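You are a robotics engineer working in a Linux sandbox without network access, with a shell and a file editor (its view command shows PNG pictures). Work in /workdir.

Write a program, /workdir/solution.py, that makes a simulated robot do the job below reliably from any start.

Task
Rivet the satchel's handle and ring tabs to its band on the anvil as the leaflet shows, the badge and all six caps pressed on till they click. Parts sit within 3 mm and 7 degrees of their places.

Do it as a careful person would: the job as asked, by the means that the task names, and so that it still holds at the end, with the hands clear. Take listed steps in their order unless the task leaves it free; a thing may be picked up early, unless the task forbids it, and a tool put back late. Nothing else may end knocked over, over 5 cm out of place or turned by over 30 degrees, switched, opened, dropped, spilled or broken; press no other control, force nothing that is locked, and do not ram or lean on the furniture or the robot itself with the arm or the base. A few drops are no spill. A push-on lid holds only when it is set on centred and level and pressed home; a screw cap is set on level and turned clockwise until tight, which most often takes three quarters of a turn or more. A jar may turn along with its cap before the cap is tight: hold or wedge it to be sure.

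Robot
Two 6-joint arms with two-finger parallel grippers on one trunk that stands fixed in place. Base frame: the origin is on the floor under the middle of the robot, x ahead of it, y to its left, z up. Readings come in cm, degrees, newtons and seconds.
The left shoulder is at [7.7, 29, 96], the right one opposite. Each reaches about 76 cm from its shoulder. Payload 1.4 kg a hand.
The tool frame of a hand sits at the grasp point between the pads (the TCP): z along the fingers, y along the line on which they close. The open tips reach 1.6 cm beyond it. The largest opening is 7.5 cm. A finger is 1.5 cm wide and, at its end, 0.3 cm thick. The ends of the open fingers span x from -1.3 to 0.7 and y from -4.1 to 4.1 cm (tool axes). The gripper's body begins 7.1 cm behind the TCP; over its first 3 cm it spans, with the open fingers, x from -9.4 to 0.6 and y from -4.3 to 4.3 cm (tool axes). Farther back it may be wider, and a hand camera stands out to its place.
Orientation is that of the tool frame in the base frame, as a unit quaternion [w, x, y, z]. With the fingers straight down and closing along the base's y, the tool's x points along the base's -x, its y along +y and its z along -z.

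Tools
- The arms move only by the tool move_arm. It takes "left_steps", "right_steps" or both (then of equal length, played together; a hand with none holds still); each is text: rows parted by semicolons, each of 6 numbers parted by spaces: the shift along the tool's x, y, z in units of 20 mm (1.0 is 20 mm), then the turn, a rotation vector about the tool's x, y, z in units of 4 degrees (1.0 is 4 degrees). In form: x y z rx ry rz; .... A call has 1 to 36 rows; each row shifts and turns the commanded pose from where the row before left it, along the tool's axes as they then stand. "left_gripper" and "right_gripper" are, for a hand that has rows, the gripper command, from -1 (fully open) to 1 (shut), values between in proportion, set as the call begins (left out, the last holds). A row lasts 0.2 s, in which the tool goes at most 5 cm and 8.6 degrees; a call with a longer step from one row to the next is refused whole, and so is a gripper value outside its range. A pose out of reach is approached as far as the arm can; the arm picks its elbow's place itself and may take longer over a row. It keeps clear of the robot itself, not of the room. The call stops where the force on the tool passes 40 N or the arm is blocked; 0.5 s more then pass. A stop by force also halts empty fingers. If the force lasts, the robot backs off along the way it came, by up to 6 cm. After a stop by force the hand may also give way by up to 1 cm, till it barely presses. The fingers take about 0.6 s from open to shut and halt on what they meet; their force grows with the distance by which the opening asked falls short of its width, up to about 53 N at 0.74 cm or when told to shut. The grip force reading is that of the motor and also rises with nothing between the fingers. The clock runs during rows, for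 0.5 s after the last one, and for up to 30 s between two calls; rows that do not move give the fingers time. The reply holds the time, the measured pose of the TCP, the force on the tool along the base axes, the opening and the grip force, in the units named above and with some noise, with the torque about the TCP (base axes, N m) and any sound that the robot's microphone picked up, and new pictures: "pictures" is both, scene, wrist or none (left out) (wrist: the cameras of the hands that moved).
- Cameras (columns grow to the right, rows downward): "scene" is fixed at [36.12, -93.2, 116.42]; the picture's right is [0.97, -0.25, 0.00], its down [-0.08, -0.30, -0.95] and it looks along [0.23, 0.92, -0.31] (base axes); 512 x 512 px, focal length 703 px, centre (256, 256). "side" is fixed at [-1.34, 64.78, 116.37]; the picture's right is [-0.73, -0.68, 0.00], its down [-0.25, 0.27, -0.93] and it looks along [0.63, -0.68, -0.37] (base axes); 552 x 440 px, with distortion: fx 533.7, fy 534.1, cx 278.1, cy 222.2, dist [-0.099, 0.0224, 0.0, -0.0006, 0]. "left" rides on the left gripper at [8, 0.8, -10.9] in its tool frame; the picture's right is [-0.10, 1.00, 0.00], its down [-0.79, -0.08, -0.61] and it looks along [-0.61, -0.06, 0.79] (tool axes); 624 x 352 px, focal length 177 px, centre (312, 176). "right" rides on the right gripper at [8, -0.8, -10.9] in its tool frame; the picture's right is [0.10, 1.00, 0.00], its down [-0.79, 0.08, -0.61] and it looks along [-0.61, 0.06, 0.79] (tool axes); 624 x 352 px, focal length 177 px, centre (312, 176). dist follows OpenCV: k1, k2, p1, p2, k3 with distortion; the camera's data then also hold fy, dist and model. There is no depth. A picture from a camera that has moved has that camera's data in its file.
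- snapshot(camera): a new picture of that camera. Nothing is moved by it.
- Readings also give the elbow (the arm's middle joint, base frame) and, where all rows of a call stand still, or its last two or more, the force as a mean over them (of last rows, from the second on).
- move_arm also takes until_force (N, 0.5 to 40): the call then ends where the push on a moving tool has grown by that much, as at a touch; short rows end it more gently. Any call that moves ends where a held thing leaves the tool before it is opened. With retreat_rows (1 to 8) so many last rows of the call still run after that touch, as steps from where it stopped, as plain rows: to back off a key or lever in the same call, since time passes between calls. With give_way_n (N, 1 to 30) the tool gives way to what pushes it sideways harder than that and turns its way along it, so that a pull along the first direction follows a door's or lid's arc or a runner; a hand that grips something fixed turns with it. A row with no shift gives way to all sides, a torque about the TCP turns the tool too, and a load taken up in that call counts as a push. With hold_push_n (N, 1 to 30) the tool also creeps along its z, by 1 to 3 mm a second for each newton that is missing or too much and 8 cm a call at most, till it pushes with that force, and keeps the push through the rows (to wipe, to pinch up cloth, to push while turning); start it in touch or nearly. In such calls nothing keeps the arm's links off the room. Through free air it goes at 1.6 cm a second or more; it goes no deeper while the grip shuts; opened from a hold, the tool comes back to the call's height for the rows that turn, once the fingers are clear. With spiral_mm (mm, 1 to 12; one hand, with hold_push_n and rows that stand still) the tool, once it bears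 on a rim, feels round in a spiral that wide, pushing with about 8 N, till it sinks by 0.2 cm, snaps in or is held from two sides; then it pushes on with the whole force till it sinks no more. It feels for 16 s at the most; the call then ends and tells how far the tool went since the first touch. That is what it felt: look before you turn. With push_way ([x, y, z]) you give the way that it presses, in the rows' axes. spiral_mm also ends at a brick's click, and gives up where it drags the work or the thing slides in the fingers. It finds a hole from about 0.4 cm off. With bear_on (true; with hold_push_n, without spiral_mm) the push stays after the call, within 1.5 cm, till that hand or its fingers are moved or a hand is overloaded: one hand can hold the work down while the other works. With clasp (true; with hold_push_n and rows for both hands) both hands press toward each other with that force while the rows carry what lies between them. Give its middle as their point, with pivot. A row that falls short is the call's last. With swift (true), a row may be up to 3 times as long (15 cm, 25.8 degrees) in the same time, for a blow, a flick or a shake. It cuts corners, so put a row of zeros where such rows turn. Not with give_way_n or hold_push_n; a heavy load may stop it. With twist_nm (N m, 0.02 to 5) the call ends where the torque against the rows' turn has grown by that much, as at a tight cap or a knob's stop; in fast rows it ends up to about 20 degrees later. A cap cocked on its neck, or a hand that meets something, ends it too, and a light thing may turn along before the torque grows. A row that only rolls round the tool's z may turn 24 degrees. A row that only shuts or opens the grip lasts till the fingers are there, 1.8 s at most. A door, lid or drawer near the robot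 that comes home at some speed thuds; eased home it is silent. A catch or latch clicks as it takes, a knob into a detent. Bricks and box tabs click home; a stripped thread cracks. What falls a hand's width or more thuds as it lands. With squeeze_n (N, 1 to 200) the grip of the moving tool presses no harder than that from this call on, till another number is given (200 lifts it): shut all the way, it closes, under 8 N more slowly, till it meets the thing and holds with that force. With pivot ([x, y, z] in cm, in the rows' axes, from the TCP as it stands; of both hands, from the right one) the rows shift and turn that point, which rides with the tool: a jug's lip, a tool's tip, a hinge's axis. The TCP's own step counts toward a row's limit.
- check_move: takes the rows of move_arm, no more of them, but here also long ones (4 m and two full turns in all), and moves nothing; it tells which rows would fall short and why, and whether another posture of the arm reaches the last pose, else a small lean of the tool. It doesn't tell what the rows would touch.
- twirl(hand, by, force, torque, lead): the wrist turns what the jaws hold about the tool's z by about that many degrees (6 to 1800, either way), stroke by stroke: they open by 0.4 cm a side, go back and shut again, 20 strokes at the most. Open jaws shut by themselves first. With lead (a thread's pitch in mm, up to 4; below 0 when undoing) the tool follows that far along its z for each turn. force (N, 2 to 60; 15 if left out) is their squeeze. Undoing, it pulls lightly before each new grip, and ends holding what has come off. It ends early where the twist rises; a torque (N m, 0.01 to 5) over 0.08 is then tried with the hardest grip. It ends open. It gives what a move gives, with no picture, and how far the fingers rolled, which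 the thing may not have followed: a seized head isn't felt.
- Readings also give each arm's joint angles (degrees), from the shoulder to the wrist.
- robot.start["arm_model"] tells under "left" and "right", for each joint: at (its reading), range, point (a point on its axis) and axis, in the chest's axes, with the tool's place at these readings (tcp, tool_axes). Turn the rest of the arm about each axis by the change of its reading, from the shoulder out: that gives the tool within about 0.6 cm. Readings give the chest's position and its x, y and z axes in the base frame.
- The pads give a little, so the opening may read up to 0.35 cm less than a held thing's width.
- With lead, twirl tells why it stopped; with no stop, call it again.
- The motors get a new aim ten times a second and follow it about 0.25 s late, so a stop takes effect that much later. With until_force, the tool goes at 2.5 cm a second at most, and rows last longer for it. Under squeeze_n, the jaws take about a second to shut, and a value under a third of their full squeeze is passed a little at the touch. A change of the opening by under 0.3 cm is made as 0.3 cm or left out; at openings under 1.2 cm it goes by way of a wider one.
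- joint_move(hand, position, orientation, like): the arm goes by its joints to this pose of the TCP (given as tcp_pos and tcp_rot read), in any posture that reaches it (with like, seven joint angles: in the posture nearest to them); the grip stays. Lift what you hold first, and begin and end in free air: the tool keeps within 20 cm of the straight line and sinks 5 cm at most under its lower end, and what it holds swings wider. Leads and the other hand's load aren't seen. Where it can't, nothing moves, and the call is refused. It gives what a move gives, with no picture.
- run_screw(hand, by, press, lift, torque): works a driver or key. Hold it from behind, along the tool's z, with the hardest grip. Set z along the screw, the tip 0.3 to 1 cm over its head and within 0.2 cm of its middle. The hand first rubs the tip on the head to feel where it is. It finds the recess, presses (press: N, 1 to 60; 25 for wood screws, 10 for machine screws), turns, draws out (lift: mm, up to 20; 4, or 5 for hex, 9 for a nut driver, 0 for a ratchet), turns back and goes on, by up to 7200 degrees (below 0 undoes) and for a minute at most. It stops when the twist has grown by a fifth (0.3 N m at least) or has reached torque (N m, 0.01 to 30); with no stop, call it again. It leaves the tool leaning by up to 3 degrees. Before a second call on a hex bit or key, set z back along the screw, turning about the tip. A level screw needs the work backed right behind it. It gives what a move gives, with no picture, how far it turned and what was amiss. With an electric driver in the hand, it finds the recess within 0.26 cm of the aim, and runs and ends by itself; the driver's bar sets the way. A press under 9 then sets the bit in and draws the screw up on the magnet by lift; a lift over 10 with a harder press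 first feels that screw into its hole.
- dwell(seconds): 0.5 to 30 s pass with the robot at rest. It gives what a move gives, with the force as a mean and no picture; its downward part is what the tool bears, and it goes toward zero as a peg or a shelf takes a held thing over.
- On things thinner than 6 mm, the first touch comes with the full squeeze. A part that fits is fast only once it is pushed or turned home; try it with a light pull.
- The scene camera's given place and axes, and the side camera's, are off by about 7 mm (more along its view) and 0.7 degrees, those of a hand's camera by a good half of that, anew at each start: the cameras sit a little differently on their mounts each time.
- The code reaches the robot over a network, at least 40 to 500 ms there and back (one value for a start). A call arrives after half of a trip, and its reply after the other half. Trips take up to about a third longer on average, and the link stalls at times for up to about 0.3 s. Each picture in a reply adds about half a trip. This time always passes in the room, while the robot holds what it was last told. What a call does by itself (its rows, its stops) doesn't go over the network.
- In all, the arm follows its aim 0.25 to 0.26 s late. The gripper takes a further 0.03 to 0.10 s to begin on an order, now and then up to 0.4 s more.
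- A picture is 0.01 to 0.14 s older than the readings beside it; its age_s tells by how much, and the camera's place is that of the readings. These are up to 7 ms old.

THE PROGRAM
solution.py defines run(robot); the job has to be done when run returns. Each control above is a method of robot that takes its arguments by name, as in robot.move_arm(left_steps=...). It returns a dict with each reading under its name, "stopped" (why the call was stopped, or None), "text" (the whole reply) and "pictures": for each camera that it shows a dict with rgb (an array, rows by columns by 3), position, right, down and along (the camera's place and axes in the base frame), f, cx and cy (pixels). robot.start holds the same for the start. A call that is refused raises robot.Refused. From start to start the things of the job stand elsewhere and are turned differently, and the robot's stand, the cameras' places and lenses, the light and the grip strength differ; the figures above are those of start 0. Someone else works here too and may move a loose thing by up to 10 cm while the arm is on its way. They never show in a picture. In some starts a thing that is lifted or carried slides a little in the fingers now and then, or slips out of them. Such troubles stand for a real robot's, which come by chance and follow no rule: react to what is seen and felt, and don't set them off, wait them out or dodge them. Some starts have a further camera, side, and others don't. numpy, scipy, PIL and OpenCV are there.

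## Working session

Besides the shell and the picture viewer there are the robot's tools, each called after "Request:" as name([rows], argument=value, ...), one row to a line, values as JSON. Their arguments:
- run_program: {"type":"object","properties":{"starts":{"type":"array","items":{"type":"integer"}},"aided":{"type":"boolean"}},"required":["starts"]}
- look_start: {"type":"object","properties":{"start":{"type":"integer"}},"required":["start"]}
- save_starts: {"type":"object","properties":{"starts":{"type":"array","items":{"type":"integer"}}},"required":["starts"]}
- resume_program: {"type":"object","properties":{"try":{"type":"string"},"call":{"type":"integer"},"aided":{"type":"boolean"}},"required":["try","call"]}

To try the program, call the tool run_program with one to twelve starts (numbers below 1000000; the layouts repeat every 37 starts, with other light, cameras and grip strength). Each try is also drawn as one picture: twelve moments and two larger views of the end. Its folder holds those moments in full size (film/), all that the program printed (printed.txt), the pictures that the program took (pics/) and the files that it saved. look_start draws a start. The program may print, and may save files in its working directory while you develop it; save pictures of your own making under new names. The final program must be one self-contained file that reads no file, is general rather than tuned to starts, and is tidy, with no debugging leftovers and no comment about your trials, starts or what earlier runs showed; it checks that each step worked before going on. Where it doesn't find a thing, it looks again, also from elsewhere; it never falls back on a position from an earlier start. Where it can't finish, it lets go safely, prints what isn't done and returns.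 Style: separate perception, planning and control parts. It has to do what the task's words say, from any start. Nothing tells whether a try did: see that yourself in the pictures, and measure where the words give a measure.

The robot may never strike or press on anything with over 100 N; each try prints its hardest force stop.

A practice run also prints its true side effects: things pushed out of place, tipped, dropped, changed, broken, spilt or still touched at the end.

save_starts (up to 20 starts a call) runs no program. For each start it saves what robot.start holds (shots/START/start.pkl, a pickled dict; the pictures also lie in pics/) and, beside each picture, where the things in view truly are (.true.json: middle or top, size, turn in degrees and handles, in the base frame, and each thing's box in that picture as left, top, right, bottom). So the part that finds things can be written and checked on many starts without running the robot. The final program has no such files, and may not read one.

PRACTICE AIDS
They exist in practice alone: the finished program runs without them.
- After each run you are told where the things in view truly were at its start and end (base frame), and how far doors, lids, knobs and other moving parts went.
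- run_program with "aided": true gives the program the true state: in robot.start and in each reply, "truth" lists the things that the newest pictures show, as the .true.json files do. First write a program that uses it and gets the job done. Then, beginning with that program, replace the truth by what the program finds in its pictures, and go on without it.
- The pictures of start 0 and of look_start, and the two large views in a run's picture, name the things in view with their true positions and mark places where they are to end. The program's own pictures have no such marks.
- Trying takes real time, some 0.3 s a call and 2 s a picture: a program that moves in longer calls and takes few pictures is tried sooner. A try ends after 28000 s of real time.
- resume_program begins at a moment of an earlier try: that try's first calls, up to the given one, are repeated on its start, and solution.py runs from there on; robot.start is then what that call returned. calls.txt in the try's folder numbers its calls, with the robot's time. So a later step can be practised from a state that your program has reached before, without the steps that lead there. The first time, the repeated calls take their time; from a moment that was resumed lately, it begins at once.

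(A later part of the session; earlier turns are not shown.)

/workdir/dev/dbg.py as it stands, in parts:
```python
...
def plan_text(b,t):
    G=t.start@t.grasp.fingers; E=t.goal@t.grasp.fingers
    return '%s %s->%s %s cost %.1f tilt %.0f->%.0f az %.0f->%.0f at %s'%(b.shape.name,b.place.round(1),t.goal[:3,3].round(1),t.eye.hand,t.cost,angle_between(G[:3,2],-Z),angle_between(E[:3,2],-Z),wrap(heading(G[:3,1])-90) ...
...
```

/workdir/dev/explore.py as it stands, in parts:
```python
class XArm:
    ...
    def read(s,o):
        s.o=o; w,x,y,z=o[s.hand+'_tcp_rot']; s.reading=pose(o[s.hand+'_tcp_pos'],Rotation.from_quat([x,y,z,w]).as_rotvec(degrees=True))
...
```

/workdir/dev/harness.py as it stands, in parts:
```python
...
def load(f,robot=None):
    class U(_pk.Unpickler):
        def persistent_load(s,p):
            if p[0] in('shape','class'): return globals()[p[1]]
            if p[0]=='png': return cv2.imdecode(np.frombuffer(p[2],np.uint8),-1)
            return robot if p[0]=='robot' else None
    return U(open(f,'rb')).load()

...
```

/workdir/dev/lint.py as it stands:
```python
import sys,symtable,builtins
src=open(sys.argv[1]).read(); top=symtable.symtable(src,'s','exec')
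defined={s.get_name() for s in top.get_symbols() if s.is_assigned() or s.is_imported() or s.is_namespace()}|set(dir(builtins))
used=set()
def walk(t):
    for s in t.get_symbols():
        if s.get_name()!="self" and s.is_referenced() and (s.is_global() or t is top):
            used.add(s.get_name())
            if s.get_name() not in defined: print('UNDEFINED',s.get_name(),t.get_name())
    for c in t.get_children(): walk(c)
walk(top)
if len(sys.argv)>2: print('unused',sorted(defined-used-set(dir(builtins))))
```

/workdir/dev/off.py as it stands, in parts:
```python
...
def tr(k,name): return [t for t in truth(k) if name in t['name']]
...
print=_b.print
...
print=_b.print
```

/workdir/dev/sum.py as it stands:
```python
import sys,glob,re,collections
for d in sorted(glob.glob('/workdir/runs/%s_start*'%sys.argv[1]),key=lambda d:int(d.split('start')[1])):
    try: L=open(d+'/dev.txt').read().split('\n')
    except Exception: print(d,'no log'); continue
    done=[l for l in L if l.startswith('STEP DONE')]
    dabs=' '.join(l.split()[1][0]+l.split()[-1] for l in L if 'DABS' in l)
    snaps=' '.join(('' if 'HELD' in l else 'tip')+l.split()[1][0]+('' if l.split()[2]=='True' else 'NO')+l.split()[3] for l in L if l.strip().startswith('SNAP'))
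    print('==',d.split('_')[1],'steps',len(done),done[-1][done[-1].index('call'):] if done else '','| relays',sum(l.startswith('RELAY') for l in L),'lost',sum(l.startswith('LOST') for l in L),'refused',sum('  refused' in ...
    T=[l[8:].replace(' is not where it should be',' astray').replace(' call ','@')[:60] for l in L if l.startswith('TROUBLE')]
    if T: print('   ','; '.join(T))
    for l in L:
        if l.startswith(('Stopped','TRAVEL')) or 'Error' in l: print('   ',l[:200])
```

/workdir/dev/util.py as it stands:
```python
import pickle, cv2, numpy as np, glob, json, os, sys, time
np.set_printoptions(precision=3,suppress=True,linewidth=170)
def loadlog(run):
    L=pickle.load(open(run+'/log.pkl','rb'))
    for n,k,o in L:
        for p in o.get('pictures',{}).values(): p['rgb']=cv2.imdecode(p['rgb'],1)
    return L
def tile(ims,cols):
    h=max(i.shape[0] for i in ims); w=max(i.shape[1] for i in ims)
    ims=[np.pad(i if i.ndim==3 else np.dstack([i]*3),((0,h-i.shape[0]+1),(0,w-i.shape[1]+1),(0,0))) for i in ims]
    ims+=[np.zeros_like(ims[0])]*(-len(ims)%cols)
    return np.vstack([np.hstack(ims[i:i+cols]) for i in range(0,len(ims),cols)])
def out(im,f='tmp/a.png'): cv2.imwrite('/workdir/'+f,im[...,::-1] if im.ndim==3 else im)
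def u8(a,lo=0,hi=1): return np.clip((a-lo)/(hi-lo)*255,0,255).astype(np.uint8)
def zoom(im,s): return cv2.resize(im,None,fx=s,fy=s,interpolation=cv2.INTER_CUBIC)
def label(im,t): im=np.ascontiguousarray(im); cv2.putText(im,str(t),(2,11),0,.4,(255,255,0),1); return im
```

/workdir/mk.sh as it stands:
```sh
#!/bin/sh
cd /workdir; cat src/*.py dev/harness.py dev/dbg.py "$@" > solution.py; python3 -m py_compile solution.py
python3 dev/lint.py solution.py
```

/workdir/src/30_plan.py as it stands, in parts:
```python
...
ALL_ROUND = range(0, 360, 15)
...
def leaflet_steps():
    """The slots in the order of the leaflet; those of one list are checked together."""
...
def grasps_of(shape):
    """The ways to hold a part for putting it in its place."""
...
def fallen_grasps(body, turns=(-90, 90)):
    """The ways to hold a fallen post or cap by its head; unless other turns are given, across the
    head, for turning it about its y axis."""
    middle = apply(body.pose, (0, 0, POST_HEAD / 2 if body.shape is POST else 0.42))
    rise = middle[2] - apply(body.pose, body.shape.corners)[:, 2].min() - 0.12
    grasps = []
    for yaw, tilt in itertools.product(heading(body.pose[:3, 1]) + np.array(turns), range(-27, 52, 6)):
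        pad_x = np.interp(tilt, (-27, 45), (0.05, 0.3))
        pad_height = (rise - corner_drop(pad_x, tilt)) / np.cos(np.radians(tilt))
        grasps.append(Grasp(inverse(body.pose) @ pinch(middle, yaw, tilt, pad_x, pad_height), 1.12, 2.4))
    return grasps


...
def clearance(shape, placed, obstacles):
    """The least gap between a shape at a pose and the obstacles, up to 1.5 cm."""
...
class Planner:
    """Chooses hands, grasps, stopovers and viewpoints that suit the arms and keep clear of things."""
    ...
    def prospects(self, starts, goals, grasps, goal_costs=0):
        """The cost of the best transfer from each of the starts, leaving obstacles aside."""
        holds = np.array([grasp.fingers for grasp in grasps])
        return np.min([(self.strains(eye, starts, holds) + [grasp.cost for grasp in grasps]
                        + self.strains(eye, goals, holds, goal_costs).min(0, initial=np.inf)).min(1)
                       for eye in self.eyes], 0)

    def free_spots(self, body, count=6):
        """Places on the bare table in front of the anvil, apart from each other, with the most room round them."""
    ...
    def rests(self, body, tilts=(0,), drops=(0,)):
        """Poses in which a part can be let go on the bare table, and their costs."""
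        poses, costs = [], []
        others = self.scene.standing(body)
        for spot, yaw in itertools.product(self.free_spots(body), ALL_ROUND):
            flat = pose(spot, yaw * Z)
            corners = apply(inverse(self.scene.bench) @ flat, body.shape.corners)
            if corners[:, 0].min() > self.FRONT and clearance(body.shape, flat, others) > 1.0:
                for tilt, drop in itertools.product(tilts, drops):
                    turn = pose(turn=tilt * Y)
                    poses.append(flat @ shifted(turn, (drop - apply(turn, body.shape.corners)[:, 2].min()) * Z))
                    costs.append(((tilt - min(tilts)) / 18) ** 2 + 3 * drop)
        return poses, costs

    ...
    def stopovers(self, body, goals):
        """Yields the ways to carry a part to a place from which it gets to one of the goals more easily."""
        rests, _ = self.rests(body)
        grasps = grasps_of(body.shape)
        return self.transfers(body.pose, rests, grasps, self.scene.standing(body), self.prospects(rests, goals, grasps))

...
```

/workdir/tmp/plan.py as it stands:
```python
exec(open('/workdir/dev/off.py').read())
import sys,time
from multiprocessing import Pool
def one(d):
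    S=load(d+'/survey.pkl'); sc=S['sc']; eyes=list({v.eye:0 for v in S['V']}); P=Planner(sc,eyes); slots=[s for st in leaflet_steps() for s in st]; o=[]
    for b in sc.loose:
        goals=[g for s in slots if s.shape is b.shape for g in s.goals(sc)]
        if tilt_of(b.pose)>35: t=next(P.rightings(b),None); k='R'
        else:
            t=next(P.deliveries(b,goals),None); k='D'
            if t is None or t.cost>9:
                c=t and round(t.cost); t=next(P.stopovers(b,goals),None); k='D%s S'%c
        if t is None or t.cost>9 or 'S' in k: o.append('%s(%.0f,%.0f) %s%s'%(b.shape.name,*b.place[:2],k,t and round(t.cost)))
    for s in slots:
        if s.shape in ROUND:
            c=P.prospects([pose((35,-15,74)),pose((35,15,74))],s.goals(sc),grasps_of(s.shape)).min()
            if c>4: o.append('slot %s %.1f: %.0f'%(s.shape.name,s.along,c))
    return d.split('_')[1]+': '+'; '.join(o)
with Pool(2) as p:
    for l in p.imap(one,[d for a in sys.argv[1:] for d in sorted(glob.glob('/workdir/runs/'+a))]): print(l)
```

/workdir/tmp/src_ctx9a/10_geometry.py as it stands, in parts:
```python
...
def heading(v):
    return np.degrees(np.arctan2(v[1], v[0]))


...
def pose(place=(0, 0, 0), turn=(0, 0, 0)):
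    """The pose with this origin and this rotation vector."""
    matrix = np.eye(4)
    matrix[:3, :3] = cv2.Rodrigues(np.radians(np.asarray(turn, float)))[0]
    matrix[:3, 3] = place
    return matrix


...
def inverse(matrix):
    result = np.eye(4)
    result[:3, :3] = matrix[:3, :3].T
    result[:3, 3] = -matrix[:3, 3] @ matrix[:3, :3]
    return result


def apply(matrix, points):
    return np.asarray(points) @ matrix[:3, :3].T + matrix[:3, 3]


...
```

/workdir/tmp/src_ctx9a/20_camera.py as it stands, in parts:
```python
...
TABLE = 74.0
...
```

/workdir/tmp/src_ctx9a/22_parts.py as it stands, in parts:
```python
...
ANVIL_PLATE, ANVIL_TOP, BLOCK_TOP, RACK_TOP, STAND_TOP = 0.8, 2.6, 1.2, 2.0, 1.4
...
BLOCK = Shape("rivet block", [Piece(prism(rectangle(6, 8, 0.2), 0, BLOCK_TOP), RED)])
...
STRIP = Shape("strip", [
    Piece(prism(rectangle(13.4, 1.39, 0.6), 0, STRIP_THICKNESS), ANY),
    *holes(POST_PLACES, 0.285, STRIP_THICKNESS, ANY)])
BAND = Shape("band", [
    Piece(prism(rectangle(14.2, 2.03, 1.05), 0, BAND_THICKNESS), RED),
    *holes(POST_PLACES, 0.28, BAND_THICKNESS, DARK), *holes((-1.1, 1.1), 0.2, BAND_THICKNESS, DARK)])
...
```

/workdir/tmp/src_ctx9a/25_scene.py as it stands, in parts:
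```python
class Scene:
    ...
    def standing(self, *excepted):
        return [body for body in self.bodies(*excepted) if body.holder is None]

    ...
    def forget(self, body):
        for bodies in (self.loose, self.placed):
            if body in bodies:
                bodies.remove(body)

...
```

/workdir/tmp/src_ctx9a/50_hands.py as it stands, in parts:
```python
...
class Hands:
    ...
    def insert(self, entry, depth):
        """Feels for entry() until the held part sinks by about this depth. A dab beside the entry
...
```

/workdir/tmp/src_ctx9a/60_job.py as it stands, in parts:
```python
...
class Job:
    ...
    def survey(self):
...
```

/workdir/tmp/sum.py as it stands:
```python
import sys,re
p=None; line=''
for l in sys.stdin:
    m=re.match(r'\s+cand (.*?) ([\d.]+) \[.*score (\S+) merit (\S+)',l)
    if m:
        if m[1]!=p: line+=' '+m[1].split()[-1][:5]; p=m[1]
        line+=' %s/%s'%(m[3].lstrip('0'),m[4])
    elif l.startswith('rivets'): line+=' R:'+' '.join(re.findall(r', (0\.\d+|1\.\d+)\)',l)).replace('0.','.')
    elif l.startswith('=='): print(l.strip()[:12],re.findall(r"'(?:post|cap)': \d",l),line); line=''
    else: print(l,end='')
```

View /workdir/shots/25/pics/000_scene.png

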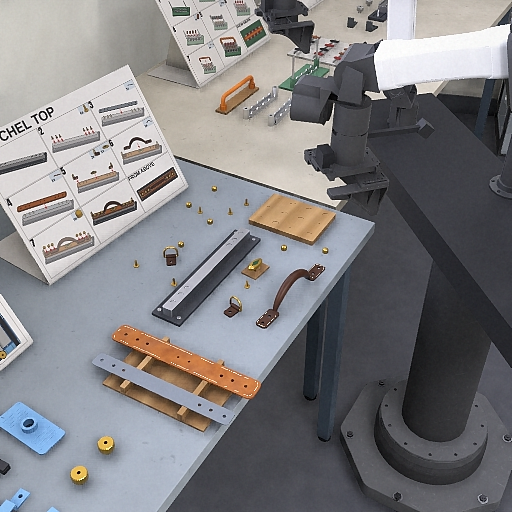

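```bash
cd /workdir && cat > tmp/p4.py <<'EOF'
exec(open('/workdir/dev/off.py').read())
for k in range(37):
    o=[]
    for n in ('anvil','strip','band','rack','block'):
        t=tr(k,n)
        if t: o.append('%s (%.0f,%.0f) %.0f'%(n,*t[0]['centre'][:2],t[0]['yaw']))
    print(k,' | '.join(o))
EOF
python3 tmp/p4.py
```

```text
0 strip (53,30) 10 | band (54,23) 10
1 strip (40,39) -16 | band (38,33) -16
2 strip (52,34) -11 | band (51,27) -11
3 strip (48,38) -6 | band (48,31) -6
4 strip (48,25) -12 | band (46,18) -12
5 strip (60,30) -20 | band (57,24) -20
6 strip (41,44) -11 | band (40,38) -11
7 strip (44,39) 12 | band (46,33) 12
8 strip (41,42) 18 | band (43,36) 18
9 strip (41,40) 7 | band (42,34) 7
10 strip (41,23) -3 | band (40,16) -3
11 strip (42,35) 6 | band (43,28) 6
12 strip (49,39) -13 | band (48,32) -13
13 strip (37,35) -24 | band (34,29) -24
14 strip (50,38) -14 | band (49,32) -14
15 strip (40,37) 4 | band (40,30) 4 | block (41,-15) -90
16 strip (31,36) -10 | band (30,29) -10
17 strip (40,38) 5 | band (40,32) 5
18 strip (42,35) -29 | band (39,29) -29
19 strip (40,26) -2 | band (39,19) -2
20 strip (42,45) -9 | band (41,38) -9
21 strip (40,26) 15 | band (41,19) 15
22 strip (46,32) 6 | band (47,25) 6
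23 strip (40,36) -22 | band (38,30) -22
24 strip (36,37) -10 | band (34,30) -10
25 strip (71,25) -44 | band (67,20) -44
26 strip (46,37) 4 | band (46,31) 4
27 strip (55,21) -3 | band (55,15) -3
28 strip (52,27) -18 | band (50,21) -18
29 strip (44,36) 14 | band (45,29) 14
30 strip (38,38) -3 | band (38,31) -3
31 strip (57,35) 14 | band (58,28) 14
32 strip (43,39) 0 | band (43,32) 0
33 strip (39,30) -7 | band (39,23) -7
34 strip (36,25) -15 | band (34,18) -15
35 strip (41,23) 16 | band (43,16) 16
36 strip (36,36) 13 | band (37,29) 13
```

```bash
cd /workdir && cat > tmp/e2.py <<'EOF'
import sys; sys.path.insert(0,'/workdir/dev'); from sub import sub
sub('30','''    rise = middle[2] - apply(body.pose, body.shape.corners)[:, 2].min() - 0.12
''','''    rise = middle[2] - max(apply(body.pose, body.shape.corners)[:, 2].min(), TABLE) - 0.12
''')
sub('30','''        """Poses in which a part can be let go on the bare table, and their costs."""
        poses, costs = [], []
        others = self.scene.standing(body)
        for spot, yaw in itertools.product(self.free_spots(body), ALL_ROUND):
            flat = pose(spot, yaw * Z)
''','''        """Poses in which a part can be let go, and their costs: on the bare table or, for the long
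        flat parts, across the block, where their ends can be taken again."""
        poses, costs = [], []
        blocks = [other for other in self.scene.fixtures if other.shape is BLOCK and body.shape in (STRIP, BAND)]
        others = self.scene.standing(body, *blocks)
        flats = ([block.pose @ pose((0, y, BLOCK_TOP), yaw * Z)
                  for block in blocks for y in (0, -4, 4) for yaw in (0, -15, 15, 180, 165, 195)]
                 or [pose(spot, yaw * Z) for spot in self.free_spots(body) for yaw in ALL_ROUND])
        for flat in flats:
''')
sub('30','''            if corners[:, 0].min() > self.FRONT and clearance''','''            if (blocks or corners[:, 0].min() > self.FRONT) and clearance''')
EOF
python3 tmp/e2.py; time python3 tmp/plan.py '040_start25' '040_start0'; python3 dev/sum.py 040
```

```text
start25: band(67,19) DNone SNone; strip(72,24) DNone S11
start0: 
== start0 steps 4 call 387 real 1269 | relays 2 lost 0 refused 0 | dabs p4 p3 p3 p5 p2 p2 s5 b4 b1 b17 b27 b1 b5 b1 | snaps bNO33 bNO33 bNO36 bNO36 bNO39
    a post astray@80; the badge does not go into its place@497; the badge does not go into its place@626; a badge astray@704; a badge astray@722
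        if s.n==LIMIT: raise RuntimeError('call limit')
    RuntimeError: call limit
== start1 steps 4 call 344 real 1190 | relays 0 lost 0 refused 0 | dabs p4 p2 p25 p1 p3 p3 p2 s5 b6 b32 | snaps bNO39
    a post astray@177; the badge does not go into its place@405; the badge does not go into its place@476; the badge does not go into its place@549; the badge does not go into its place@623; the badge does not go into its place@699; the badge does not go into its place@773
        if s.n==LIMIT: raise RuntimeError('call limit')
    RuntimeError: call limit
== start2 steps 9 call 629 real 2600 | relays 1 lost 1 refused 0 | dabs p20 p2 p3 p8 p4 p2 s10 b6 b5 b26 b2 b1 b1 r1 r1 h13 | snaps bNO39 bNO39 bNO39 bNO39 tipb20
    the left arm was stopped on its way@271; a strip astray@272; the badge does not go into its place@506; a handle astray@674
    TRAVEL ['stopped in row 8 (left hand): the held thing left the tool; the commanded pose is now the measured one']
        if s.n==LIMIT: raise RuntimeError('call limit')
    RuntimeError: call limit
== start3 steps 7 call 458 real 1592 | relays 1 lost 0 refused 0 | dabs p28 p2 p4 p3 p3 p3 s9 b4 b2 b2 b10 r1 r1 h2 | snaps bNO39 bNO39 tipb25
    a handle astray@491
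        if s.n==LIMIT: raise RuntimeError('call limit')
    RuntimeError: call limit
== start4 steps 4 call 317 real 1201 | relays 0 lost 1 refused 5 | dabs p4 p4 p2 p3 p1 p3 s9 b5 b2 b1 | snaps bNO39 bNO20
    the badge does not go into its place@392; a badge astray@414; a badge astray@465; a badge astray@489; a badge astray@514; a badge astray@535; the right arm was stopped on its way@540; a badge astray@565
    TRAVEL ["right hand out of reach, approached as far as the arm can: row 23 (row 23: the arm would meet the robot's body; short by 0.6 cm and 0.0 degrees)"]
    Stopped: the badge at 0.0 cm from the anvil's middle does not stay in its place.
== start5 steps 4 call 319 real 1368 | relays 0 lost 0 refused 0 | dabs p3 p4 p3 p4 p3 p2 s4 b2 b18 b23 b22 | snaps bNO20 bNO20
    a badge astray@461; a badge astray@471; a badge astray@557; a badge astray@643; a badge astray@723; a badge astray@805; a badge astray@893
        if s.n==LIMIT: raise RuntimeError('call limit')
    RuntimeError: call limit
    TRAVEL ["left hand out of reach, approached as far as the arm can: row 9 (row 9: the arm can't take that pose from this posture; short by 2.9 cm and 3.0 degrees)"]
== start8 steps 7 call 581 real 2477 | relays 1 lost 0 refused 0 | dabs p3 p3 p2 p8 p2 p4 s7 b9 b1 b1 b1 b10 r1 r1 h7 | snaps bNO39 bNO39 bNO39 tipb29
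    the badge does not go into its place@368; the badge does not go into its place@451; a handle astray@613
        if s.n==LIMIT: raise RuntimeError('call limit')
    RuntimeError: call limit
    TRAVEL ['left hand out of reach, approached as far as the arm can: row 7 (row 7: joint 4 at its end (1 is at the shoulder); short by 1.0 cm and 3.0 degrees)']
== start9 steps 7 call 336 real 1110 | relays 0 lost 0 refused 0 | dabs p3 p2 p4 p4 p3 p3 s5 b3 b5 r1 r1 h3 | snaps b33
    a handle astray@365; no handle can be taken up@852
        if s.n==LIMIT: raise RuntimeError('call limit')
    RuntimeError: call limit
== start13 steps 14 call 803 real 3452 | relays 2 lost 0 refused 12 | dabs p2 p2 p2 p2 p7 p3 s4 b5 b2 b25 b3 b2 b3 r1 r1 h1 c2 c2 c2 c1 c9 c1 c1 | snaps bNO39 bNO39 bNO39 bNO39 tipb33 c20 c20 c25 c29 cNO39 c33 c20
    the badge does not go into its place@424
== start16 steps 17 call 436 real 1293 | relays 2 lost 0 refused 13 | dabs p7 p15 p6 p3 p3 p3 | snaps 
    a post astray@71; a post astray@198; the right arm was stopped on its way@203; a cap astray@296; no hand gets at a cap@347; no hand gets at a cap@361; no hand gets at a cap@376; no hand gets at a cap@391; no hand gets at a cap@406; no hand gets at a cap@421
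    TRAVEL ["stopped in row 23 (right hand): the arm was blocked (arm near the robot's body); the commanded pose is now the measured one"]
    Stopped: no hand gets at a cap.
== start25 steps 0  | relays 1 lost 0 refused 0 | dabs p3 p2 p4 | snaps 
    the post at 12.1 cm from the anvil's middle cannot be looked; the post at 12.1 cm from the anvil's middle cannot be looked; the post at 12.1 cm from the anvil's middle cannot be looked; the post at 12.1 cm from the anvil's middle cannot be looked; the post at 12.1 cm from the anvil's middle cannot be looked; the post at 12.1 cm from the anvil's middle cannot be looked; the post at 12.1 cm from the anvil's middle cannot be looked
    Stopped: the post at 12.1 cm from the anvil's middle cannot be looked at.
== start31 steps 8 call 345 real 1642 | relays 0 lost 0 refused 0 | dabs p2 p2 p3 p1 p3 | snaps 
    a post astray@141; no hand gets at a post@295; no hand gets at a post@303; no hand gets at a post@310; no hand gets at a post@317; no hand gets at a post@324; no hand gets at a post@331; no hand gets at a post@338
    Stopped: no hand gets at a post.
real	0m20.335s
user	0m25.968s
sys	0m0.121s
```

```bash
cd /workdir && cat > tmp/p3.py <<'EOF'
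exec(open('/workdir/dev/off.py').read())
for d in ('040_start25',):
    S=load('/workdir/runs/'+d+'/survey.pkl'); sc=S['sc']; eyes=list({v.eye:0 for v in S['V']}); P=Planner(sc,eyes); slots=[s for st in leaflet_steps() for s in st]
    for sh in (STRIP,BAND):
        b=[b for b in sc.loose if b.shape is sh][0]
        goals=[g for s in slots if s.shape is b.shape for g in s.goals(sc)]
        R,_=P.rests(b); print(len(R),P.prospects(R,goals,grasps_of(sh)))
        print([round(clearance(sh,sc.fixtures[1].pose@pose((0,y,1.2),yaw*Z),sc.standing(b,sc.fixtures[1])),1) for y in (0,-4,4) for yaw in (0,-15,15)], heading(sc.fixtures[1].pose[:3,0]))
        for t in itertools.islice(P.stopovers(b,goals),2): print(plan_text(b,t),heading(t.goal[:3,0]))
        sc.forget(b)
EOF
python3 tmp/p3.py
```

```text
2 [3.32 3.32]
[np.float64(1.0), np.float64(-0.2), np.float64(0.2), np.float64(-0.7), np.float64(-0.7), np.float64(0.6), np.float64(0.2), np.float64(0.3), np.float64(1.3)] 44.687283742566535
strip [71.5 24.4 76. ]->[ 33.3 -13.7  75.2] left cost 10.6 tilt 35->35 az -44->-120 at [-10.7   0.   -0. ] -120.31271625743348
strip [71.5 24.4 76. ]->[ 33.3 -13.7  75.2] left cost 12.1 tilt 35->35 az -44->-120 at [-9.7  0.  -0. ] -120.31271625743348
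0 []
[np.float64(0.6), np.float64(-0.9), np.float64(0.2), np.float64(-0.9), np.float64(-0.9), np.float64(0.6), np.float64(0.2), np.float64(0.2), np.float64(0.6)] 44.687283742566535
```

```bash
cd /workdir && cat > tmp/e3.py <<'EOF'
import sys; sys.path.insert(0,'/workdir/dev'); from sub import sub
sub('30','''            corners = apply(inverse(self.scene.bench) @ flat, body.shape.corners)
            if (blocks or corners[:, 0].min() > self.FRONT) and clearance(body.shape, flat, others) > 1.0:
''','''            front = apply(inverse(self.scene.bench) @ flat, body.shape.corners)[:, 0].min()
            gap = clearance(body.shape, flat, others)
            if gap > 0.15 if blocks else gap > 1.0 and front > self.FRONT:
''')
EOF
python3 tmp/e3.py; python3 tmp/p3.py; ./mk.sh
```

```text
12 [3.01 2.34 3.01 2.34 1.62 1.62 4.04 4.39 3.32 4.04 4.39 3.32]
[np.float64(1.0), np.float64(-0.2), np.float64(0.2), np.float64(-0.7), np.float64(-0.7), np.float64(0.6), np.float64(0.2), np.float64(0.3), np.float64(1.3)] 44.687283742566535
strip [71.5 24.4 76. ]->[ 36.1 -16.6  75.2] left cost 7.7 tilt 45->45 az -44->-120 at [-7.8  0.   0. ] -120.31271625743348
strip [71.5 24.4 76. ]->[ 36.1 -16.6  75.2] left cost 8.2 tilt 45->45 az -44->-120 at [-8.8  0.   0. ] -120.31271625743348
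12 [3.02 2.35 3.02 2.35 1.62 1.62 4.05 4.42 3.33 4.05 4.42 3.33]
[np.float64(0.6), np.float64(-0.9), np.float64(0.2), np.float64(-0.9), np.float64(-0.9), np.float64(0.6), np.float64(0.2), np.float64(0.2), np.float64(0.6)] 44.687283742566535
band [66.7 19.5 76. ]->[ 36.1 -16.6  75.2] left cost 7.3 tilt 40->40 az -44->-120 at [-7.7  0.  -0. ] -120.31271625743348
band [66.7 19.5 76. ]->[ 33.3 -13.7  75.2] left cost 7.3 tilt 30->30 az -44->-120 at [-7.7  0.  -0.1] -120.31271625743348
```

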